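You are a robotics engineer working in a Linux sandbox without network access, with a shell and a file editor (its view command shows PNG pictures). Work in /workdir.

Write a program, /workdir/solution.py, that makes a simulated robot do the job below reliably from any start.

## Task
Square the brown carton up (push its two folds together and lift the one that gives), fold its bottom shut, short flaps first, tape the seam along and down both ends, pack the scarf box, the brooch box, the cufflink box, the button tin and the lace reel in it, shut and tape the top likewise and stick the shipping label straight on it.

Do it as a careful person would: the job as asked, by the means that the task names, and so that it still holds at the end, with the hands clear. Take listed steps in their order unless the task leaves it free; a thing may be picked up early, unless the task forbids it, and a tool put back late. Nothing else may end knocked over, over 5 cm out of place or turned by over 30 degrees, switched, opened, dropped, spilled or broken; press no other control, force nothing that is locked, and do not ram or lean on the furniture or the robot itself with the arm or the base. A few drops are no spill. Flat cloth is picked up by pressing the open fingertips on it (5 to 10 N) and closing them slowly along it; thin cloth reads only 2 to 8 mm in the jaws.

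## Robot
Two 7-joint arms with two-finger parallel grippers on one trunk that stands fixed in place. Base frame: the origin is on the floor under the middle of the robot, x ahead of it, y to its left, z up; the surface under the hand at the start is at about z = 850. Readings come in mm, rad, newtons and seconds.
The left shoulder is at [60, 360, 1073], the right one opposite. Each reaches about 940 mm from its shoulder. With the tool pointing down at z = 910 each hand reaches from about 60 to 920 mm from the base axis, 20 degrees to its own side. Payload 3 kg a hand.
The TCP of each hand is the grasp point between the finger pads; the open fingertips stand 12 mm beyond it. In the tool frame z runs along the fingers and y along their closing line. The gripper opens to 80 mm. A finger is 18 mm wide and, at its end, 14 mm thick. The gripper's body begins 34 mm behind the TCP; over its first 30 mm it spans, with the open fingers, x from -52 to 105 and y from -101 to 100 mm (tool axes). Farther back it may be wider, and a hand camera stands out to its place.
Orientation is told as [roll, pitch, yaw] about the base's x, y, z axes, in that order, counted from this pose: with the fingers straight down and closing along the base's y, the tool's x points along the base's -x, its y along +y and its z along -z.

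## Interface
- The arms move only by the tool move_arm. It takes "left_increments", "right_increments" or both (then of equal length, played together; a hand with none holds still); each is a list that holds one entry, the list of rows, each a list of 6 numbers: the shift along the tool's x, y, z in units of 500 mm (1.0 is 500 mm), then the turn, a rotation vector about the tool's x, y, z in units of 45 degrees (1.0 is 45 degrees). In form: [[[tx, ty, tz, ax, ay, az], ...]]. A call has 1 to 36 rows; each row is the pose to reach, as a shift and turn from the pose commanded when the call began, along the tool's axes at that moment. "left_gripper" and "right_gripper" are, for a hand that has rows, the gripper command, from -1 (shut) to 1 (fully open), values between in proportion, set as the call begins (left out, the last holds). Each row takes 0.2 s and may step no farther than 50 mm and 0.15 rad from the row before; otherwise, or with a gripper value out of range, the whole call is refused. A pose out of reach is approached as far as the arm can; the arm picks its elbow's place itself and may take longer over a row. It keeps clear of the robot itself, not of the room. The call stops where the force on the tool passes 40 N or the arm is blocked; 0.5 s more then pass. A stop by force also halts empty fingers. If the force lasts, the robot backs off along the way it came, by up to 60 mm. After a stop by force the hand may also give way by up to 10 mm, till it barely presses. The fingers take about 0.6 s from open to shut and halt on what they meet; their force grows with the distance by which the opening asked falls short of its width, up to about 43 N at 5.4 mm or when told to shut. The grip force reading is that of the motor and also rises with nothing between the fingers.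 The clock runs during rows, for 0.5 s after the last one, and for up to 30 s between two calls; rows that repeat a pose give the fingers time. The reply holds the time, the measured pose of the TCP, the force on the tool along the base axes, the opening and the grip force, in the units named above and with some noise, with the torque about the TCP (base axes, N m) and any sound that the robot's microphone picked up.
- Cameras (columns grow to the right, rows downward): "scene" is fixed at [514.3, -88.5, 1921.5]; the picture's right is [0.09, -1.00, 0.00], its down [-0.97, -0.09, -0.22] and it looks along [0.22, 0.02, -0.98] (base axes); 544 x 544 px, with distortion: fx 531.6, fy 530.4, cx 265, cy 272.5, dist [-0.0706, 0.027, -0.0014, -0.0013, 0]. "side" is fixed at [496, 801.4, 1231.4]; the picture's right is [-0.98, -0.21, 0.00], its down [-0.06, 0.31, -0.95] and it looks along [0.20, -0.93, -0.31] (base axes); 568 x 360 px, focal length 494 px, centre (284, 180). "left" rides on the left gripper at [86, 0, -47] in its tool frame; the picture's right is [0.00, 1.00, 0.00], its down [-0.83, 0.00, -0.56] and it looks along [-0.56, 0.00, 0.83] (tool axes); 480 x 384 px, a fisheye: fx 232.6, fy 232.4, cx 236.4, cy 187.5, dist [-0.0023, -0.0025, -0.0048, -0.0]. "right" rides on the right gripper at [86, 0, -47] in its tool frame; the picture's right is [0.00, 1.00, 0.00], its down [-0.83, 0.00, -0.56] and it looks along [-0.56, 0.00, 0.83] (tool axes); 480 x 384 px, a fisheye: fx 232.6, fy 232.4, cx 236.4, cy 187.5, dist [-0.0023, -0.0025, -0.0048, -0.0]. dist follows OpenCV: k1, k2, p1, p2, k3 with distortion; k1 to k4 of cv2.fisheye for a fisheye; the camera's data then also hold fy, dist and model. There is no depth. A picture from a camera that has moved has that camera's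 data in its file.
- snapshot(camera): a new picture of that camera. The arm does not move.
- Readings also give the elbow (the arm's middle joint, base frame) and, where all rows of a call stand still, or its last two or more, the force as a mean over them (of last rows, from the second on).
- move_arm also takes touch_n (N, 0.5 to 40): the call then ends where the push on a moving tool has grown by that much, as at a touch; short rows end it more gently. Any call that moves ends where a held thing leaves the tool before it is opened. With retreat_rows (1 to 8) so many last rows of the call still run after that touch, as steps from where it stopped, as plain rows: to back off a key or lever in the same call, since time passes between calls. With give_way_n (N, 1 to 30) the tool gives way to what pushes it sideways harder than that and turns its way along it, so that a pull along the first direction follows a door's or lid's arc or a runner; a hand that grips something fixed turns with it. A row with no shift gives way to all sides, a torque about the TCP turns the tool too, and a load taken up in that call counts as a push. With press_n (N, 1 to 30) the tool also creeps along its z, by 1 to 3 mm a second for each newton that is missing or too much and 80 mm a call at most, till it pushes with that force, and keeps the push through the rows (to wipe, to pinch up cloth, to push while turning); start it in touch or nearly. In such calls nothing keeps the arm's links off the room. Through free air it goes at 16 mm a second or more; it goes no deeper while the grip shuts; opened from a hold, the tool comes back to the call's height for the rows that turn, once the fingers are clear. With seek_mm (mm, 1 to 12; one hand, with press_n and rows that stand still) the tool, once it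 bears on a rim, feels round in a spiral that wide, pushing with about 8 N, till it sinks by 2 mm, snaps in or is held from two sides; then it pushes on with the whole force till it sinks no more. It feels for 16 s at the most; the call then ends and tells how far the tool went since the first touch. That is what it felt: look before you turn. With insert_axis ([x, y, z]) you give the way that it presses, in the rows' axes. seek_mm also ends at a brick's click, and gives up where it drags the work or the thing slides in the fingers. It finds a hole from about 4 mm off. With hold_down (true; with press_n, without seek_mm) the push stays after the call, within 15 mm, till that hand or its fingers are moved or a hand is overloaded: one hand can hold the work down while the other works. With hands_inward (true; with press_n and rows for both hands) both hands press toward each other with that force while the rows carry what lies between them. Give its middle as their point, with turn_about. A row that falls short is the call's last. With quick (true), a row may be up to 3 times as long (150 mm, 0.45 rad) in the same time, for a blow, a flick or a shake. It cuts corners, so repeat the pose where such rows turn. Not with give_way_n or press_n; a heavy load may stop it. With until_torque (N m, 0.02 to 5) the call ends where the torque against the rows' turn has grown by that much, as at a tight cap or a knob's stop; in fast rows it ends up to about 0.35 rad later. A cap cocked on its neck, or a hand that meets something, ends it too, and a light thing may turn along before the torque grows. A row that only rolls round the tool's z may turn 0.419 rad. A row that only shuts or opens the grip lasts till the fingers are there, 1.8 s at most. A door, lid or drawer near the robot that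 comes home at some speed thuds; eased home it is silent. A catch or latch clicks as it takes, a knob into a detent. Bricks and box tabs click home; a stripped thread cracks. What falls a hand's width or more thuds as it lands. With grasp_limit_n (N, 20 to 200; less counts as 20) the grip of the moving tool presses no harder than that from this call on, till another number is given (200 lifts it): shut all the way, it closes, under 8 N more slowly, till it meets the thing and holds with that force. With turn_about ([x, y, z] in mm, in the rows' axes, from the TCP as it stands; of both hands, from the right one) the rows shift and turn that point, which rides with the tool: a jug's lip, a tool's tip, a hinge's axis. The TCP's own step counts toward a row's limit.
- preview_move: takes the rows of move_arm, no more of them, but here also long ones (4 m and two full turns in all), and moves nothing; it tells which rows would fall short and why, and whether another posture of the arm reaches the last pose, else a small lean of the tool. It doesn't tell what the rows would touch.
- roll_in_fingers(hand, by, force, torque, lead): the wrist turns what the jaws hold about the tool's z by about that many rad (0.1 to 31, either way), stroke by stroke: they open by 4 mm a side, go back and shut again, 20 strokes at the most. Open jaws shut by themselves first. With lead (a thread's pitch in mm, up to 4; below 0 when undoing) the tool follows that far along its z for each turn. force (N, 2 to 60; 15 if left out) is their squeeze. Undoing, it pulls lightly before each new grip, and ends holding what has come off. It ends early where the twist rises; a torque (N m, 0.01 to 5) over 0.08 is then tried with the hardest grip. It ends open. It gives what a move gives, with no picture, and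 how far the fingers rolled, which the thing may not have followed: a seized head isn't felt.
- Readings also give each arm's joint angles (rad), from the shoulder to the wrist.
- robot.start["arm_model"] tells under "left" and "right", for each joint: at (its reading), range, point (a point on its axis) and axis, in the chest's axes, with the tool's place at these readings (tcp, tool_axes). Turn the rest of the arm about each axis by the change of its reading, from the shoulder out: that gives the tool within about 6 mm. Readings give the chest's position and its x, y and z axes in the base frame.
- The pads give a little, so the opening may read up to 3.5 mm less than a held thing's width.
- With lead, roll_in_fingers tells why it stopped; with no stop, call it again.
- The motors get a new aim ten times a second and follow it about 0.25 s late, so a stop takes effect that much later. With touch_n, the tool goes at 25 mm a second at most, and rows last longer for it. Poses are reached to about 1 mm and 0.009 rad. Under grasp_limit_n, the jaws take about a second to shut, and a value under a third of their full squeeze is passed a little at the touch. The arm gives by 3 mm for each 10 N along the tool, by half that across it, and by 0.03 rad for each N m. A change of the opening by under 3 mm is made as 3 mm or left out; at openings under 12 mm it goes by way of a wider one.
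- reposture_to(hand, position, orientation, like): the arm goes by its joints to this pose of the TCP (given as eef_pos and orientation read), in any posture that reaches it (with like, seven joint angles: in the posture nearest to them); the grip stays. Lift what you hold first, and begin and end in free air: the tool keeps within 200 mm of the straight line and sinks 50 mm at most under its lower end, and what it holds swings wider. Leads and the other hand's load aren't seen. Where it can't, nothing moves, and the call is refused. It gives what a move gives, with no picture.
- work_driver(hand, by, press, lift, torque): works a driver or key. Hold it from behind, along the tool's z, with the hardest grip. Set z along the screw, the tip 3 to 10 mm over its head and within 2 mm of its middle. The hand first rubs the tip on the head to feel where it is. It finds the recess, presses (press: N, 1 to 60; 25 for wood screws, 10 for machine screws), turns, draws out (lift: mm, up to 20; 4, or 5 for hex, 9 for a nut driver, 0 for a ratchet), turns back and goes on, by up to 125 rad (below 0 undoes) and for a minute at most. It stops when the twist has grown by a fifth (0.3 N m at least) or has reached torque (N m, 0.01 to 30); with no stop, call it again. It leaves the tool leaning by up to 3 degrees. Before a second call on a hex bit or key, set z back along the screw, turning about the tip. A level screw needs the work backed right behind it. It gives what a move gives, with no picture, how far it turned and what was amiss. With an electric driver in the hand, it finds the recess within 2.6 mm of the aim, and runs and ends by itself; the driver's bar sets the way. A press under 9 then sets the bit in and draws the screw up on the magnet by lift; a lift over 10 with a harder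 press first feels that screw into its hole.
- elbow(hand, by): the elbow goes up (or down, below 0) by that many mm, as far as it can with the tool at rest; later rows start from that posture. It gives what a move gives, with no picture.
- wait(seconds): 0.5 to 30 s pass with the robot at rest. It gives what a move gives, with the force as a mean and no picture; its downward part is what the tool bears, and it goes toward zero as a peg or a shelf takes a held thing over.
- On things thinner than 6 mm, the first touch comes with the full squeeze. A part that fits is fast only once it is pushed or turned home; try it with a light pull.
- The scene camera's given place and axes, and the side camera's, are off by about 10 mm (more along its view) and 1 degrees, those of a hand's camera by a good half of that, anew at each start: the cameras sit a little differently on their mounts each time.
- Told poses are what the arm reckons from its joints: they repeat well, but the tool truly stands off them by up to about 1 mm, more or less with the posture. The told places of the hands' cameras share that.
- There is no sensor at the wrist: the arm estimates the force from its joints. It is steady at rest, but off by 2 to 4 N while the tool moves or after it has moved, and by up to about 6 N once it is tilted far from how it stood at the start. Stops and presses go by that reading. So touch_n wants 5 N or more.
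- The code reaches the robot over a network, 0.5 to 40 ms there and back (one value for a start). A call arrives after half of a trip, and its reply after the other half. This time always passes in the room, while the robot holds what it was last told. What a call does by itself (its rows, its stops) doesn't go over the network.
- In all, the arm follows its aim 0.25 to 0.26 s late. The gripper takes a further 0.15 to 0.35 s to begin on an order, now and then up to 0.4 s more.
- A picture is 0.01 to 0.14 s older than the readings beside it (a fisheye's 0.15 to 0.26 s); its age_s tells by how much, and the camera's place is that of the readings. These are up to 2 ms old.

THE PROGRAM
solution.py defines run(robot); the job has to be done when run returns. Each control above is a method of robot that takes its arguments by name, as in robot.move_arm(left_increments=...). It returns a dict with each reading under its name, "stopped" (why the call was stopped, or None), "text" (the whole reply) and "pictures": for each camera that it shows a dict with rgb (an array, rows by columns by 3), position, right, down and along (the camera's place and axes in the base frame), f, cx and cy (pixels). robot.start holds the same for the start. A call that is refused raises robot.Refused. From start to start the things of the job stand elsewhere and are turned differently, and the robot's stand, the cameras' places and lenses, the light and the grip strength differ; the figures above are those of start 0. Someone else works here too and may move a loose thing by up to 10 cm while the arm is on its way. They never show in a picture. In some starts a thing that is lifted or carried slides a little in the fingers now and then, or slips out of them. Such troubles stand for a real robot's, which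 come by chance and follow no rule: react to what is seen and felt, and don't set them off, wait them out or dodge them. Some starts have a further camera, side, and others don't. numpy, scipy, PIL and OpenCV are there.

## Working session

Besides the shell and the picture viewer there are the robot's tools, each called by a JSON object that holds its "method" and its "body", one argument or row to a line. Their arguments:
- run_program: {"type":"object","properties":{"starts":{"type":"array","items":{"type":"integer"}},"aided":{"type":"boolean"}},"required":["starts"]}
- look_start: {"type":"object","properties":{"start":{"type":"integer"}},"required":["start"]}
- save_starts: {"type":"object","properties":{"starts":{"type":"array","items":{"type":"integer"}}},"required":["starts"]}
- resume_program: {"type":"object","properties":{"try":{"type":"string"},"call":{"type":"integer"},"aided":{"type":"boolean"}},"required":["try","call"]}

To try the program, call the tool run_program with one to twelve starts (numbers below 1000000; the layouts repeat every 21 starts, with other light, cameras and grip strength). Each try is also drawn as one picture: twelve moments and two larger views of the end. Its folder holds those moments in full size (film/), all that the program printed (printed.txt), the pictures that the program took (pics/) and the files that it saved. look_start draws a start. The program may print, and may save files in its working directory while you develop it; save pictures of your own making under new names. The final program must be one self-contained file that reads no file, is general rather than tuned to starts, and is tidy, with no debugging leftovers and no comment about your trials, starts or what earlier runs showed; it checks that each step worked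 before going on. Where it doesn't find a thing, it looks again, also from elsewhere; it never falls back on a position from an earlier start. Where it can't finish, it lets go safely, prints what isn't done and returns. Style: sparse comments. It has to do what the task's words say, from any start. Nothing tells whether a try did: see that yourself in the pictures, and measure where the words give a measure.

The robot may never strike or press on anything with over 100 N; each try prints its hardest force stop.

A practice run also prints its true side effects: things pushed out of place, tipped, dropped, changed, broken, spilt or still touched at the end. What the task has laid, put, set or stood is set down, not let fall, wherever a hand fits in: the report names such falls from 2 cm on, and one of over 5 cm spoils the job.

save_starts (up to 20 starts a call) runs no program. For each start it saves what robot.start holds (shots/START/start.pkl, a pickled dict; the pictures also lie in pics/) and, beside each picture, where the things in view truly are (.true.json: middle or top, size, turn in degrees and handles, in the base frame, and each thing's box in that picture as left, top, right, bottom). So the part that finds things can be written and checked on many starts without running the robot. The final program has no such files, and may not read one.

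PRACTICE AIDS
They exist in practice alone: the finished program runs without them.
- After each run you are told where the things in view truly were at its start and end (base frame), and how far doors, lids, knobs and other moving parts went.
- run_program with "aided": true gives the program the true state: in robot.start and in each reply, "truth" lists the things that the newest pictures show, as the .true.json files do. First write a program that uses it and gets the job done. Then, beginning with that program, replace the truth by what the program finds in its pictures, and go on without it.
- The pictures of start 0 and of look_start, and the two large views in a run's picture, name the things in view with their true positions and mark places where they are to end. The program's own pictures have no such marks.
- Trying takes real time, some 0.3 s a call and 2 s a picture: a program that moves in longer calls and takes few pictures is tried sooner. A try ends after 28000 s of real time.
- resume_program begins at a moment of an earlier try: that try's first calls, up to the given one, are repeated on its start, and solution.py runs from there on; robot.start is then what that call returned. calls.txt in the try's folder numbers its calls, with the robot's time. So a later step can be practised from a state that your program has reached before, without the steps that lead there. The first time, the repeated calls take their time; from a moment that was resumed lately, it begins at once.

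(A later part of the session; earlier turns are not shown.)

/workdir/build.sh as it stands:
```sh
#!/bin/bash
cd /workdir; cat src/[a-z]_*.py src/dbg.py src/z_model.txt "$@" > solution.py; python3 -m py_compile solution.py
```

```bash
cd /workdir && ls && wc -l src/* && cat src/a_base.py
```

```text
__pycache__
build.sh
dev.py
dry.py
exp
fit.py
last.sh
mk.py
mont.py
mounts.pkl
pics
runs
shots
solution.py
src
start0
t1.py
t10.py
t11.py
t12.py
t13.py
t14.py
t15.py
t16.py
t17.py
t18.py
t19.py
t2.py
t3.py
t4.py
t5.py
t6.py
t7.py
t8.py
t9.py
up.py
v
walls.py
  194 src/a_base.py
   46 src/b_kin.py
   59 src/c_cam.py
   68 src/d_cal.py
  186 src/dbg.py
  133 src/e_fit.py
  136 src/f_find.py
  258 src/m_steps.py
  122 src/n_tape.py
   69 src/o_pack.py
   47 src/p_label.py
   93 src/r_job.py
    3 src/z_model.txt
 1414 total
import functools
import itertools
import math
import types

import cv2
import numpy as np
from scipy.optimize import least_squares
from scipy.spatial.transform import Rotation, Slerp

X, Y, Z = np.eye(3)
DOWN = np.diag([-1.0, 1.0, -1.0])
HANDS = ("left", "right")
CAMERA = np.array([86.0, 0.0, -47.0])
TABLE = 850.0
TIP = np.array([0.0, 0.0, 12.0])

# The carton, in mm. Its creases lie at the inner faces of the card.
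LONG, SHORT, CARD, FLAP = 220.0, 150.0, 3.5, 75.0
WALL, SUNK = 101.4, 4.1
RIM_UP, RIM_DOWN = CARD + WALL, FLAP + WALL
END = LONG / 2 + CARD


class Failed(Exception):
    pass


def vec(*a):
    return np.array(a, float)


def unit(v):
    return np.asarray(v, float) / np.linalg.norm(v)


def sin(deg):
    return math.sin(math.radians(deg))


def cos(deg):
    return math.cos(math.radians(deg))


def rot(axis, deg):
    return Rotation.from_rotvec(unit(axis) * math.radians(deg)).as_matrix()


def rotvec(R):
    return Rotation.from_matrix(R).as_rotvec()


def wrap(deg, period=360.0):
    return (deg + period / 2) % period - period / 2


def pose(p=(0, 0, 0), R=np.eye(3)):
    T = np.eye(4)
    T[:3, :3], T[:3, 3] = R, p
    return T


def inv(T):
    return pose(-T[:3, :3].T @ T[:3, 3], T[:3, :3].T)


def apply(T, pts):
    return np.asarray(pts, float) @ T[:3, :3].T + T[:3, 3]


def shifted(T, d):
    return pose(T[:3, 3] + d, T[:3, :3])


def aim(z, x):
    """Tool axes with the fingers along z and the camera side towards x."""
    z = unit(z)
    x = unit(x - np.dot(x, z) * z)
    return np.column_stack([x, np.cross(z, x), z])


def turned(T, point, axis, deg):
    R = rot(axis, deg)
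    return pose(point - R @ point, R) @ T


def blend(A, B, t):
    R = A[:3, :3] @ Rotation.from_rotvec(t * rotvec(A[:3, :3].T @ B[:3, :3])).as_matrix()
    return pose(A[:3, 3] + t * (B[:3, 3] - A[:3, 3]), R)


def gap(A, B):
    return np.linalg.norm(A[:3, 3] - B[:3, 3]), np.linalg.norm(rotvec(A[:3, :3].T @ B[:3, :3]))


class Arms:
    """Moves both hands through poses given in the base frame."""

    def __init__(self, robot):
        self.robot = robot
        self.last = robot.start
        self.cmd = {h: self.at(h) for h in HANDS}
        self.chain = {h: Chain(robot.start, h) for h in HANDS}
        self.mount = {h: np.zeros(6) for h in HANDS}

    def at(self, hand):
        R = Rotation.from_euler("xyz", self.last[hand + "_orientation"]).as_matrix()
        return pose(self.last[hand + "_eef_pos"], R @ DOWN)

    def force(self, hand):
        return np.array(self.last[hand + "_force"])

    def width(self, hand):
        return self.last[hand + "_grip_width"]

    def joints(self, hand):
        return np.array(self.last[hand + "_joint angles"])

    def sync(self, *hands):
        for h in hands or HANDS:
            self.cmd[h] = self.at(h)

    def play(self, rows, grips=None, **options):
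        args = dict(options)
        for h, poses in rows.items():
            back = inv(self.cmd[h])
            steps = [back @ T for T in poses]
            args[h + "_increments"] = [[[*map(float, S[:3, 3] / 500), *map(float, rotvec(S[:3, :3]) / (math.pi / 4))]
                                        for S in steps]]
            if grips and grips.get(h) is not None:
                args[h + "_gripper"] = float(np.clip(grips[h] / 40 - 1, -1, 1))
        self.last = self.robot.move_arm(**args)
        short = [h for h in rows if h + " hand out of reach" in self.last["text"]]
        for h, poses in rows.items():
            self.cmd[h] = self.at(h) if self.last["stopped"] or h in short else poses[-1]
        if short:
            raise Failed(next(line for line in self.last["text"].split("\n") if "out of reach" in line))
        if self.last["stopped"] and "touch_n" not in options:
            raise Failed(self.last["stopped"])
        return self.last["stopped"]

    def move(self, left=None, right=None, step=40.0, turn=0.13, grips=None, hold=0, **options):
        """Goes through the given poses; returns why it stopped, or None."""
        ways = {h: [w] if isinstance(w, np.ndarray) else list(w)
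                for h, w in zip(HANDS, (left, right)) if w is not None}
        count = max(map(len, ways.values()))
        ways = {h: [self.cmd[h]] + w + w[-1:] * (count - len(w)) for h, w in ways.items()}
        rows = {h: [] for h in ways}
        for i in range(count):
            gaps = [gap(w[i], w[i + 1]) for w in ways.values()]
            n = max(1, *(math.ceil(max(d / step, a / turn) - 1e-6) for d, a in gaps))
            for h, w in ways.items():
                rows[h] += [blend(w[i], w[i + 1], (k + 1) / n) for k in range(n)]
        rows = {h: r + r[-1:] * hold for h, r in rows.items()}
        total = len(next(iter(rows.values())))
        for i in range(0, total, 36):
            stop = self.play({h: r[i:i + 36] for h, r in rows.items()}, grips if i == 0 else None, **options)
            if stop:
                return stop
        return None

    def go(self, hand, way, grip=None, **options):
        return self.move(**{hand: way}, grips={hand: grip}, **options)

    def grip(self, hand, width, **options):
        self.go(hand, self.cmd[hand], grip=width, hold=3, **options)
        return self.width(hand)

    def reposture(self, hand, T, like):
        angles = Rotation.from_matrix(T[:3, :3] @ DOWN).as_euler("xyz")
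        self.last = self.robot.reposture_to(hand=hand, position=T[:3, 3].tolist(), orientation=angles.tolist(), like=[float(q) for q in like])
        self.sync(hand)

    def ready(self, hand, T, like=None):
        """Rises clear of the table and takes the pose, by default with the elbow out."""
        if self.cmd[hand][2, 3] < 1150:
            here = self.cmd[hand][:3, 3]
            back = min(0, 620 - here[0])
            self.go(hand, [shifted(self.cmd[hand], vec(back * k, 0, (1160 - here[2]) * h)) for k, h in ((0.3, 0.6), (1, 1))])
        self.reposture(hand, T, self.chain[hand].elbow_out(T) if like is None else like)

    def set_elbow(self, hand, z):
        self.last = self.robot.elbow(hand=hand, by=float(z - self.last[hand + "_elbow"][2]))

    def picture(self, hand):
        return self.robot.snapshot(camera=hand)["pictures"][hand]

    def blocks(self):
        return [b for h in HANDS for b in hand_blocks(self.at(h), self.width(h))]

    def look(self, hand, way=None, **options):
        if way is not None:
            self.go(hand, way, hold=2, **options)
        return View(mounted(self.picture(hand), self.mount[hand]), self.blocks())
```

```bash
cd /workdir && cat src/m_steps.py
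```

```text
# With its shoulder turned so far the left elbow stands wide, and the wrist stays bent while it works on the flaps.
WIDE = -0.4


def leaning(point, out, tilt, camera=1, corner=TIP):
    """A hand leaning towards `out`, its camera on that side (1) or opposite (-1), `corner` at the point."""
    R = aim(-Z * cos(tilt) - out * sin(tilt), camera * (out * cos(tilt) - Z * sin(tilt)))
    return pose(point - R @ corner, R)


def slide_flat(A, now, goal, edge):
    """Drags the flat carton to its place, turning it near the table's edge where there is room."""
    hand, middle = pose(vec(100, 0, 22), aim(-Z, -Y)), pose(75 * X)
    free = vec(min(edge + 115, now[0, 3] + 20), (goal @ middle)[1, 3], TABLE)
    way = [pose(free, T[:3, :3]) @ inv(middle) for T in (now, goal)] if gap(now, goal)[1] > 0.15 else []
    A.go("right", [shifted(now @ hand, 50 * Z), shifted(now @ hand, 12 * Z)], grip=80)
    if not A.go("right", shifted(now @ hand, -14 * Z), step=4, touch_n=6):
        raise Failed("the fingers don't meet the flat carton")
    hand[2, 3] += A.at("right")[2, 3] - (now @ hand)[2, 3] - 3
    A.go("right", [T @ hand for T in (now, *way, goal)], step=8, turn=0.03, hold=1); chk(A, "slid", ["right"])
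    A.go("right", shifted(goal @ hand, 60 * Z))


def square_up(A, F):
    o, u = F[:3, 3], F[:3, 0]

    def left(s, h):
        return leaning(o + s * u + h * Z, -u, 7, 1, vec(-9, 0, 12))

    def right(s, h, tilt=20):
        return leaning(o + s * u + h * Z, u, tilt, -1, vec(9, 0, 12))

    A.move([left(-150, 180), left(-122, 70)], [right(250, 180), right(272, 70)], grips={"left": 0, "right": 0})
    A.move(left(-118, 3.3), right(268, 8.2), step=10, hold=1)
    A.move(left(-106, 3.3), right(248, 8.2), step=2, hold=2)
    chk(A, "in")
    A.go("right", [right(98 + 150 * cos(a) + a / 5, 3 + 150 * sin(a)) for a in (6, 12, 20)], step=3)
    chk(A, 20)
    angles = (30, 45, 60, 75, 90, 106)
    lefts = [left(-110 - max(0, 36 - 59 * cos(a) / sin(a)), 12 if a > 70 else 4) for a in angles]
    rights = [right(110 + 146 * cos(a), CARD + 146 * sin(a), min(40, a)) for a in angles]
    A.move(lefts, rights, step=6, turn=0.06, hold=4)
    chk(A, "top")
    A.move(lefts[:1:-1], rights[:1:-1], step=8)
    A.move([left(-115, 12), left(-135, 40), left(-160, 270)], [right(215, 140, 40), right(250, 170, 40), right(280, 280)], step=15, hold=2)


def stand_up(A, F, shear, B):
    """Takes the lying tube by its upper bottom flap and stands it with that flap on the left."""
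    u, v = F[:3, 0], F[:3, 1]
    hinge = apply(F, vec(SHORT * cos(shear), -WALL / 2, 1.5 * CARD + SHORT * sin(shear)))
    T = pose(hinge - 60 * v, aim(v, -u))
    A.go("left", shifted(A.cmd["left"], vec(-120, 0, 30)), grip=76)
    A.reposture("left", shifted(T, 220 * Z - 70 * v), like=[1.6, 0.7, -0.7, 1.9, -1.8, 0.9, 1.1])
    A.go("left", [shifted(T, -70 * v), T], step=25, hold=1)
    A.grip("left", 0)
    chk(A, "grip", ["left"])
    end = B @ pose(vec(0, (SHORT + CARD) / 2, RIM_DOWN + 60), DOWN)
    yaw = math.degrees(rotvec(end[:3, :3] @ (rot(-u, 90) @ T[:3, :3]).T)[2])
    way = [shifted(T, 60 * Z), shifted(T, 120 * Z)]
    for t in np.linspace(0, 1, 9)[1:]:
        R = rot(Z, yaw * t**1.5) @ rot(-u, 90 * min(1, 1.3 * t)) @ T[:3, :3]
        p = T[:3, 3] + t * (end - T)[:3, 3]
        way.append(pose(vec(p[0], p[1], B[2, 3] + np.interp(t, (0, 0.25, 0.7, 1), (270, 330, 310, 265))), R))
    A.go("left", way + [shifted(end, 15 * Z)], step=25, turn=0.11)
    A.go("left", end, step=6, hold=1)
    chk(A, "down", ["left"])


def on_flap(B, rim, out, angle, radius, along=0.0):
    """Point and normal on the outside of the flap on the side `out` (carton axes), folded inwards by the angle."""
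    hinge = out * vec(LONG, SHORT, 0) / 2 + (rim - SUNK * abs(out[0])) * Z + along * np.cross(Z, out)
    normal = out * cos(angle) + Z * sin(angle)
    return apply(B, hinge + radius * (Z * cos(angle) - out * sin(angle)) + CARD * normal), B[:3, :3] @ normal


def pushing(B, rim, out, angle, radius, R, along=0.0):
    """Fingertips with axes R rolling on a flap without slip; the jaws are shut if they close across the crease."""
    across = B[:3, :3] @ out @ R
    k = int(abs(across[1]) > abs(across[0]))
    corner = -(9, 14)[k] * np.sign(on_flap(B, rim, out, angle, 0)[1] @ R[:, k])
    point = on_flap(B, rim, out, angle, radius - corner * np.sign(across[k]), along)[0]
    return pose(point - R @ (TIP + corner * np.eye(3)[k]), R)


def flap_grip(B, rim, side, x, angle, shear=90.0, radius=60.0, pitch=0.0):
    hinge = vec(x, SHORT / 2, rim) + (side < 0) * vec(-SHORT * cos(shear), -SHORT * sin(shear), 0)
    return B @ turned(pose(hinge + vec(0, side * CARD / 2, radius), rot(Y, -pitch) @ DOWN), hinge, X, side * angle)


def by_flaps(A, rim, xs, plan, **options):
    """Moves both hands on their long flaps through (carton frame, left angle, right angle)."""
    A.move(*zip(*[(flap_grip(T, rim, 1, xs[0], a), flap_grip(T, rim, -1, xs[1], b)) for T, a, b in plan]), step=20, turn=0.1, **options)


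def splay_top(A, B, goal):
    xs = 0, -70
    B, _ = take_flaps(A, B, RIM_UP, xs)
    up = shifted(goal, 100 * Z)
    by_flaps(A, RIM_UP, xs, [(B, -15, -15), (shifted(B, 20 * Z), -30, -30), (up, -50, -55), (up, -70, -80), (up, -85, -105)], hold=2)
    chk(A, "splayed")
    by_flaps(A, RIM_UP, xs, [(up, -65, -80), (up, -42, -50), (shifted(goal, 10 * Z), -42, -50), (goal, -42, -50)], hold=1)
    chk(A, "down")
    A.grip("left", 40)
    A.go("left", [flap_grip(goal, RIM_UP, 1, 0, -42, radius=105), shifted(flap_grip(goal, RIM_UP, 1, 0, -30, radius=130), 20 * Z)], step=20)
    chk(A, "let go")


def release(A, hand, B, rim, x):
    side = 1 if hand == "left" else -1
    A.grip(hand, 40)
    A.go(hand, flap_grip(B, rim, side, x - 25, -36, radius=105), step=15)


def take_flaps(A, B, rim, xs, shear=90.0):
    """Looks at the open carton and takes both long flaps. Returns its frame and shear."""
    for hand, side, x in zip(HANDS, (1, -1), xs):
        T = flap_grip(B, rim, side, x, 0, shear)
        high = pose(vec(*(T[:2, 3] + side * 60 * B[:2, 1] - 80 * B[:2, 0]), TABLE + max(rim + 180, 320)), T[:3, :3])
        A.ready(hand, high, A.chain[hand].elbow_out(high, WIDE if hand == "left" else 0))
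    A.move(A.cmd["left"], A.cmd["right"], grips={"left": 80, "right": 80}, hold=2)
    B, shape = see_carton([A.look(h) for h in HANDS], B, rim, (shear, 0, 0, 0, 0), (20, 12, 12, 12, 12), (25, 10))
    grips = [flap_grip(B, rim, side, x, 0, shape[0]) for side, x in zip((1, -1), xs)]
    A.move(*[shifted(T, 45 * Z) for T in grips], grips={"left": 60, "right": 60})
    A.move(*grips, step=15, hold=1)
    A.move(*grips, grips={"left": 0, "right": 0}, hold=3); chk(A, "both")
    return B, shape[0]


def set_square(A, B, goal, shear):
    x = -70
    A.grip("left", 50)
    A.go("left", shifted(A.cmd["left"], 50 * Z))
    overshear(A, *take_flaps(A, B, RIM_DOWN, (0, x), shear), goal, x)


def overshear(A, B, shear, goal, x):
    plan = [(-15, shear)] + [(-30, a) for a in np.linspace(shear, 162, 10)]
    A.move(*zip(*[(flap_grip(B, RIM_DOWN, 1, 0, f), flap_grip(B, RIM_DOWN, -1, x, f, a)) for f, a in plan]), step=12, turn=0.08, hold=3)
    chk(A, "sheared")
    A.go("right", [flap_grip(B, RIM_DOWN, -1, x, -30, a) for a in (150, 138, 125, 110, 100, 90)], step=12)
    chk(A, "square")
    frames = [shifted(B, 6 * Z), shifted(blend(B, goal, 0.5), 6 * Z), shifted(goal, 6 * Z), goal]
    by_flaps(A, RIM_DOWN, (0, x), [(T, -30, -30) for T in frames] + [(goal, a, a) for a in (-45, -58, -68)], hold=3)
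    by_flaps(A, RIM_DOWN, (0, x), [(goal, a, a) for a in (-50, -33)])
    release(A, "right", goal, RIM_DOWN, x)


def see_carton(views, B, rim, shape, play, spread=(12, 6)):
    B, shape, score = find_carton(views, B, rim, shape, play, spread)
    B, shape = note_carton(views, B, rim, shape, score)
    return B, shape


def watch(A, B, rim, shape, play):
    """Looks at the carton from its right side."""
    T = viewing(apply(B, (rim - 10) * Z), 300, heading(B) + 65, 50)
    here = A.cmd["right"]
    return see_carton([A.look("right", [shifted(here, max(0, T[2, 3] - 40 - here[2, 3]) * Z), T], grip=80)], B, rim, shape, play)


def sideways(B, pitch, lean=0.0):
    """Axes of the right hand with its jaws along the seam and its camera to the right."""
    return B[:3, :3] @ rot(X, -lean) @ aim(vec(sin(pitch), 0, -cos(pitch)), -Y)


def fold_short(A, B, rim, out):
    radius, first, last, along = (52, -15, 128, 0) if out[0] > 0 else (54, -25, 126, 20)

    def push(angle, lift=0, drawn=0):
        pitch, lean = (np.interp(angle, (10, 65), (28, 6)), np.interp(angle, (60, 110), (0, 8))) if out[0] > 0 else (np.interp(angle, (75, 120), (42, 32)), 0)
        T = pushing(B, rim, out, angle, radius, sideways(B, pitch, lean), along)
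        return shifted(T, lift * Z + drawn * B[:3, :3] @ out)

    def caught():
        return A.at("right")[2, 3] - A.cmd["right"][2, 3] > 5

    start = push(first, B[2, 3] + rim + 100 - push(first)[2, 3])
    A.go("right", [shifted(A.cmd["right"], (start - A.cmd["right"])[2, 3] * Z), shifted(start, -40 * B[:3, 1]), start], grip=0)
    A.go("right", push(first), step=15)
    A.go("right", [push(a) for a in (0, 15, 30, 45, 60, 75)], step=5); chk(A, 75)
    # Where the walls are not quite square the flap catches on the rim, and is worked in by drawing it along.
    draws, drawn = iter((4, 8, 12, 16, 10, 4, -2, -8, 0, 8, 16)), 0
    for angle in (81, 87, 93, 99, 105):
        A.go("right", push(angle, 0, drawn), step=4); chk(A, angle, ["right"])
        while caught():
            drawn = next(draws, None)
            if drawn is None:
                raise Failed("a short flap catches on the rim")
            A.go("right", push(angle, 0, drawn), step=4); chk(A, f"draw {drawn}", ["right"])
    radius -= drawn
    A.go("right", push(last), step=4, hold=1); chk(A, last)
    A.go("right", [push(90), push(65), push(50, 20)], step=8)
    chk(A, "off")


def corner(B, rim, angle):
    return flap_grip(B, rim, 1, -102, angle, pitch=47)


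def fold_flaps(A, B, rim):
    ahead, side = B[:3, 0], B[:3, 1]

    def top(x, y, z):
        return apply(B, vec(x, y, rim + z))

    def press(x, z, pitch=0):
        return pose(top(x + middle, -60, z + 12), sideways(B, pitch, 5))

    def push(angle, lift=0):
        return shifted(pushing(B, rim, -Y, angle, 55, sideways(B, 0, -45), 40), lift * Z)

    def astride(angle, lift=0):
        point = on_flap(B, rim, Y, angle, 52, 85)[0] - 23 * side + lift * Z
        return leaning(point, -ahead, 38, corner=vec(9, 0, 12))

    A.go("left", flap_grip(B, rim, 1, 0, -28), turn=0.08)
    B, _ = watch(A, B, rim, (88, 0, 0, -28, -33), (10, 15, 15, 6, 15))
    fold_short(A, B, rim, -X)
    A.go("right", [shifted(A.cmd["right"], 40 * Z), pose(top(20, -110, 110), sideways(B, 20))])
    A.grip("left", 40)
    A.set_elbow("left", 1160); say(A)
    A.go("left", [flap_grip(B, rim, 1, -96, -28, pitch=22), corner(B, rim, -28)], step=15); say(A)
    A.grip("left", 0); chk(A, "corner")
    seen, _ = watch(A, B, rim, (88, 60, 0, -28, -33), (10, 35, 15, 6, 15))
    fold_short(A, seen, rim, X)
    A.go("right", shifted(A.cmd["right"], 50 * Z))
    A.go("left", corner(B, rim, -2), turn=0.08)
    seen, _ = watch(A, seen, rim, (88, 60, 60, -2, -33), (10, 35, 35, 6, 15))
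    middle = (inv(B) @ seen)[0, 3]
    A.go("right", press(-18, 75, 15))
    A.go("right", press(-20, 55, 15))
    A.go("right", [press(-12, 42, 15), press(-3, 27, 15)], step=5); chk(A, "near")
    A.go("right", [press(2, 15, 5), press(2, 8)], step=5); chk(A, "both")
    A.go("right", press(1, -5), step=5); chk(A, "pressed")
    A.go("left", [corner(B, rim, 20), corner(B, rim, 42)], turn=0.08); chk(A, 42); say(A)
    A.go("right", [press(0, 80), pose(top(30, -150, 100), sideways(B, 0, -15)), shifted(push(-50, 40), -35 * side)], step=25)
    chk(A, "out")
    A.go("right", [shifted(push(-50), -20 * side), push(-50)], step=10); chk(A, -50)
    A.go("right", [push(a) for a in (-30, 0, 25, 50, 75, 93)], step=6, hold=1); chk(A, 93)
    A.go("left", corner(B, rim, 18), turn=0.08)
    A.grip("left", 46)
    A.go("left", astride(14), step=10); chk(A, "astride")
    A.go("left", [astride(a) for a in (30, 50, 75, 94)], step=6, hold=1); chk(A, 94)
    A.go("right", [push(93, 20), shifted(push(93, 110), -100 * side)], step=20); chk(A, "held")
    return watch(A, seen, rim, (90, 90, 90, 90, 90), (4, 0, 0, 10, 10))[0]


def retake_top(A, B, goal):
    T = flap_grip(B, RIM_UP, 1, 0, -37)
    high = shifted(flap_grip(B, RIM_UP, 1, 0, 0), vec(-40, 150, 160))
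    A.ready("left", high, A.chain["left"].elbow_out(high, WIDE))
    A.go("left", [flap_grip(B, RIM_UP, 1, 0, -37, radius=130), T], step=25, grip=50)
    A.grip("left", 0, grasp_limit_n=200)
    by_flaps(A, RIM_UP, (0, -70), [(B, -30, -30), (blend(B, goal, 0.5), -30, -20), (goal, -30, -8), (goal, -30, -32)])
    release(A, "right", goal, RIM_UP, -70)
```

```bash
cd /workdir && cat src/r_job.py src/dbg.py mk.py exp/e33.py exp/all.py
```

```text
def survey(A, room):
    """Looks over the table, learns how the hands' cameras sit, and picks the places to work at."""
    targets = vec(720, 170, TABLE), vec(730, -270, TABLE)
    angles = (380, 0, 66), (340, -50, 56), (270, -10, 50), (340, 45, 58), (300, 5, 68)
    for hand, target in zip(HANDS, targets):
        A.ready(hand, viewing(target, *angles[0]))
    pics, blocks = {h: [] for h in HANDS}, []
    for angle in angles:
        A.move(*[viewing(target, *angle) for target in targets], grips={"left": 80, "right": 80}, hold=2)
        blocks.append(A.blocks())
        for hand in HANDS:
            pics[hand].append(A.picture(hand))
    views = {}
    for hand in HANDS:
        A.mount[hand], _ = calibrate(pics[hand], A.at(hand))
        views[hand] = [View(mounted(pic, A.mount[hand]), b) for pic, b in zip(pics[hand], blocks)]
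    room.edge, _ = find_edge(views["left"] + views["right"])
    room.mat, _ = find_mat(views["left"])
    room.gun, _ = find_gun(views["right"])
    room.label, _ = find_label(views["right"])
    room.carton, _ = find_flat(views["right"], on_table(720, -50, -90), ((130, 190), 45))
    room.things = {name: find_thing(views["left"], name, room.mat.mean(0)[:2], 220)[0] for name in THINGS}
    left, right = room.mat[:, 1].min(), room.gun[1, 3] + 64
    room.flat = on_table(np.clip(700, room.edge + 135, room.edge + 155), min(max(-15, right + 345), left - 160), -90)
    room.work = on_table(np.clip(room.edge + 125, 645, 700), np.clip(left - 130, -90, -40), -11)
    print("edge", room.edge, "mat", left, "gun", spot(room.gun), "label", spot(room.label), "carton", spot(room.carton), "flat", spot(room.flat), "work", spot(room.work))


def open_carton(A, room):
    F = room.carton
    for _ in range(3):
        if gap(F, room.flat)[0] < 12 and gap(F, room.flat)[1] < 0.05:
            break
        slide_flat(A, F, room.flat, room.edge)
        F, score = find_flat([A.look("right", viewing(apply(room.flat, 95 * X), 330, 0, 66))], room.flat, (110, 30))
        note("brown carton", F, score)
    square_up(A, F)
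    F, shear, score = find_tube([A.look("left")], F)
    F, shear = note_tube(F, shear, score)
    standing = on_table(*room.work[:2, 3], 15)
    stand_up(A, F, shear, standing)
    set_square(A, standing, room.work, shear + 3)


def shut_bottom(A, room):
    room.carton = fold_flaps(A, room.work, RIM_DOWN)


def tape(A, room, rim):
    room.gun = take_gun(A, room.gun)
    tape_seam(A, room.carton, rim + CARD)
    put_gun(A, room.gun)
    near = apply(room.carton, vec(-60, 0, rim - 20))
    A.ready("left", viewing(near, 420, heading(room.carton) - 20, 50))
    A.look("left", viewing(near, 280, heading(room.carton) - 10, 36), grip=80)
    A.go("left", pose(vec(520, 250, 1170), DOWN))
    room.carton, _ = watch(A, room.carton, rim, (90, 90, 90, 90, 90), (4, 0, 0, 10, 10))


def tape_bottom(A, room):
    tape(A, room, RIM_DOWN)


def turn_up(A, room):
    upright = on_table(*room.work[:2, 3], 0)
    turn_over(A, room.carton, upright)
    room.carton = room.work @ pose(R=rot(Z, -12))
    splay_top(A, upright, room.carton)


def fill(A, room):
    for name in THINGS:
        room.things[name] = pack(A, room.carton, name, room.things[name])


def shut_top(A, room):
    retake_top(A, room.carton, room.work)
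    room.carton = fold_flaps(A, room.work, RIM_UP)


def tape_top(A, room):
    tape(A, room, RIM_UP)


def label(A, room):
    take_label(A, room.label)
    stick_label(A, room.carton)
    watch(A, room.carton, RIM_UP, (90, 90, 90, 90, 90), (4, 0, 0, 10, 10))


STEPS = [survey, open_carton, shut_bottom, tape_bottom, turn_up, fill, shut_top, tape_top, label]


import pickle, time
np.set_printoptions(precision=1, suppress=True, linewidth=200)
_n = [0]
_log = open("log.txt", "w", buffering=1)
_print = print


def print(*a):
    _print(*a, file=_log)


def cam_pose(target, dist, az, el, roll=0):
    d = vec(math.cos(math.radians(el))*math.cos(math.radians(az)), math.cos(math.radians(el))*math.sin(math.radians(az)), -math.sin(math.radians(el)))
    c = target - d*dist
    h = vec(math.cos(math.radians(az)), math.sin(math.radians(az)), 0)
    side = rot(d, roll) @ np.cross(Z, h)
    z = rot(side, 34.1) @ d
    R = aim(z, rot(side, 90) @ z)
    return pose(c - R @ vec(86, 0, -47), R)


def keep(A, camera, name=None):
    r = A.robot.snapshot(camera=camera)
    pic = r["pictures"][camera]
    _n[0] += 1
    name = f"p{_n[0]:02d}_{name or camera}"
    A.truth = r.get("truth")
    if A.truth is not None: A.last["truth"] = A.truth
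    pickle.dump({"pic": pic, "truth": r.get("truth"), "mount": A.mount.get(camera), "state": {k: v for k, v in A.last.items() if k != "pictures"}}, open(name + ".pkl", "wb"))
    cv2.imwrite(name + ".png", pic["rgb"][:, :, ::-1])
    return pic


Arms.picture = keep
USE_TRUTH = False
FIRST, LAST, STATE = 0, 99, None


def note(name, T, score, dyaw=0, *more):
    t = [t for t in _A.truth or [] if t["name"] == name]
    e = None
    if t and T is not None:
        e = spot(inv(on_table(*t[0]["centre"][:2], t[0]["yaw"] + dyaw)) @ T); e[2] = wrap(e[2], 180)
    print(f"SEEN p{_n[0]} {name}", None if T is None else spot(T), "err", e, "score %.2f" % score, *["%.2f" % m for m in more])


def true_carton(A, B, rim):
    F, a = true_front(A)
    if F is None: return None
    T = truth(A); C = true_box(A); flipped = C[2, 2] < 0
    yaw = heading(C); back = abs(wrap(yaw - heading(B))) > 90
    shear = a if flipped else 180 - a
    e = "b" if flipped else "t"
    order = ["left", "right"][::-1 if back else 1] + ["front", "back"][::-1 if back != flipped else 1]
    flaps = [T.get(f"c {n} {e}", {}).get("now", np.nan) for n in order]
    M = on_table(*C[:2, 3], yaw + 180 * back) @ pose(vec(75 * cos(shear), 75 * sin(shear) - 75, 0))
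    return M, vec(shear, *flaps)


def note_carton(views, B, rim, shape, score):
    t = true_carton(_A, B, rim)
    pickle.dump((len(views), B, rim, shape), open(f"p{_n[0]:02d}.fit", "wb"))
    print(f"SEEN p{_n[0]} carton", spot(B), shape.round().astype(int), "score %.2f" % score, *(["err", spot(inv(t[0]) @ B), (shape - t[1]).round()] if t else []))
    return (t[0], np.where(np.isnan(t[1]), shape, t[1])) if t and USE_TRUTH else (B, shape)


def note_tube(F, shear, score):
    F0, a = true_front(_A)
    print(f"SEEN p{_n[0]} tube", spot(F), "%.0f score %.2f" % (shear, score), *(["err", spot(inv(flat(_A)) @ F), round(shear - a)] if F0 is not None else []))
    return (flat(_A), a) if F0 is not None and USE_TRUTH else (F, shear)


def main(A):
    room = types.SimpleNamespace()
    if STATE:
        A.mount, room, A.cmd = pickle.loads(STATE)
    for i, step in enumerate(STEPS):
        if FIRST <= i <= LAST:
            pickle.dump((A.mount, room, A.cmd), open(f"state{i}.bin", "wb"))
            print(f"=== {i} {step.__name__} t={A.last['clock']:.1f}")
            step(A, room)
    pickle.dump((A.mount, room, A.cmd), open(f"state{LAST + 1}.bin", "wb"))
    print(f"=== end t={A.last['clock']:.1f}")


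def truth(A):
    return {t["name"].replace("brown carton", "c").replace("bottom", "b").replace("top", "t").replace(" flap", ""): t for t in (A.last.get("truth") or [])}


def tell(A, tag="", hands=HANDS):
    s = f"[{tag}] t={A.last['clock']:.1f}" + (f" STOP={A.last['stopped'][11:70]}" if A.last['stopped'] else "")
    for h in hands:
        d = A.at(h)[:3, 3] - A.cmd[h][:3, 3]
        s += f" | {h[0]} {A.at(h)[:3, 3].round().astype(int)} e{np.linalg.norm(d):.1f}/{gap(A.at(h), A.cmd[h])[1]:.2f} F{A.force(h)} w{A.width(h):.1f}"
    for line in A.last["text"].split("\n"):
        if not line.startswith(("stops so far", "clock", "left_", "right_", "chest", "right joints", "left joints", "stopped")): s += " // " + line
    print(s)


def say(A):
    print(A.joints("left"), A.joints("right"))


def gun_truth(A):
    H = HANDLE @ inv(A.at("right"))
    for t in A.last.get("truth") or []:
        if "tape" in t["name"]: print("    gun", t["centre"], t["yaw"], t["tilt"], "in hand", apply(H, t["centre"]), apply(H, t["handles"][0]), "grip", A.last["right_grasp_force"])


def true_front(A):
    """Front wall frame (u, v, w) and shear angle."""
    T = truth(A)
    W = [v["now"] if "back" not in k else 180 - v["now"] for k, v in T.items() if k.endswith("wall") and "now" in v]
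    a = W[0] if W else 90.0
    e = vec(math.cos(math.radians(a)), 0, math.sin(math.radians(a))); n = vec(e[2], 0, -e[0]); h = vec(0, 0, 1.75)
    M, P = [], []
    def add(k, f, m):
        if k in T and f in T[k]: M.append(m); P.append(T[k][f])
    add("c", "centre", vec(0, 0, 0)); add("c inside", "top", vec(0, -44, 76.75))
    add("c right wall", "pivot", 110*X + h); add("c back wall", "pivot", 110*X + h + 150*e); add("c left wall", "pivot", -110*X + h + 150*e)
    for s, k in ((1, "t"), (-1, "b")):
        add("c front " + k, "pivot", s*50.7*Y); add("c back " + k, "pivot", s*50.7*Y + 2*h + 150*e)
        add("c right " + k, "pivot", s*46.6*Y + 110*X + h + 75*e + 1.75*n); add("c left " + k, "pivot", s*46.6*Y - 110*X + h + 75*e - 1.75*n)
    if len(M) < 3: return None, a
    M, P = np.array(M), np.array(P, float)
    R = Rotation.align_vectors(P - P.mean(0), M - M.mean(0))[0].as_matrix()
    return pose(P.mean(0) - R @ M.mean(0), R), a


def true_box(A):
    F, a = true_front(A)
    if F is None: return None
    return pose(apply(F, vec(75*math.cos(math.radians(a)), 0, 1.75 + 75*math.sin(math.radians(a)))), F[:3, :3] @ np.column_stack([X, -Z, Y]))


def tt(A, tag=""):
    T = truth(A); B = true_box(A)
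    s = f"      {tag} wall={true_front(A)[1]:.0f}"
    for e in "bt":
        s += f" {e}[" + " ".join(f"{n[0].upper()}{T[f'c {n} {e}']['now']:.0f}" if f"c {n} {e}" in T else "-" for n in ("left", "right", "front", "back")) + "]"
    if B is not None: s += f" at {B[:3,3]} yaw {math.degrees(math.atan2(B[1,0],B[0,0])):.1f} v{(B[:3,2]*100).round().astype(int)}"
    print(s)


def see(A, cam="scene"):
    keep(A, cam); A.last = A.robot.wait(seconds=0.5); tt(A, "see")


def box(A):
    T = true_box(A)
    yaw = wrap(math.degrees(math.atan2(T[1, 0], T[0, 0])), 180)
    return pose(vec(*T[:2, 3], 850), rot(Z, yaw))


def flat(A):
    F0 = true_front(A)[0]
    return pose(vec(*F0[:2, 3], 850), rot(Z, math.degrees(math.atan2(F0[1, 0], F0[0, 0]))))


def run(robot):
    if "arm_model" not in robot.start:
        robot.start["arm_model"] = MODEL
    global _A
    A = _A = Arms(robot)
    try:
        main(A)
    except (Failed, robot.Refused) as e:
        import traceback
        print("FAILED", [f"{f.name}:{f.lineno}" for f in traceback.extract_tb(e.__traceback__)][1:-1], str(e)[:400])
        tell(A, "fail"); print(A.joints("left"), A.joints("right"))
        see(A)


def chk(A, tag, hands=HANDS):
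    tell(A, tag, hands); tt(A)
    if A.last["stopped"]: raise Failed("stop")


def rl(A, B, top, tag):
    p = roller_at(A, B) - vec(0, 0, top)
    b = true_box(A)
    b = np.zeros((4, 4)) if b is None else inv(B) @ b
    print(tag, "roller", p, "F", A.force("right") @ B[:3, :3], "L", A.force("left") @ B[:3, :3], "box", b[:3, 3], [l for l in A.last["text"].split("\n") if "heard" in l or "leant" in l])
    if A.last["stopped"]: raise Failed("stop")
"""mk.py RUN STEP LAST [exp files]: builds a solution that goes on at that step of the run, and tells the call."""
import sys,re,subprocess,glob
run,first,last=sys.argv[1],int(sys.argv[2]),int(sys.argv[3])
d=glob.glob(f'/workdir/runs/{run}*')[0]
open('/tmp/state.py','w').write(f"\nFIRST, LAST, STATE = {first}, {last}, {open(f'{d}/state{first}.bin','rb').read()!r}\n")
subprocess.run(['/workdir/build.sh','/tmp/state.py']+sys.argv[4:])
m=re.search(rf'=== ({first} \w+|end) t=([\d.]+)',open(d+'/log.txt').read())
calls=[l.split() for l in open(d+'/calls.txt') if l[0].isdigit()]
print(d.split('/')[-1],'t',m.group(2),[c for c in calls if abs(float(c[1])-float(m.group(2)))<0.11])
def main(A):
    A.mount, room, _ = pickle.loads(STATE)
    set_square(A, on_table(*room.work[:2, 3], 15), room.work, 50)
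    shut_bottom(A, room)
    pickle.dump((A.mount, room, A.cmd), open("state3.bin", "wb")); print(f"=== end t={A.last['clock']:.1f}")
USE_TRUTH = True
```

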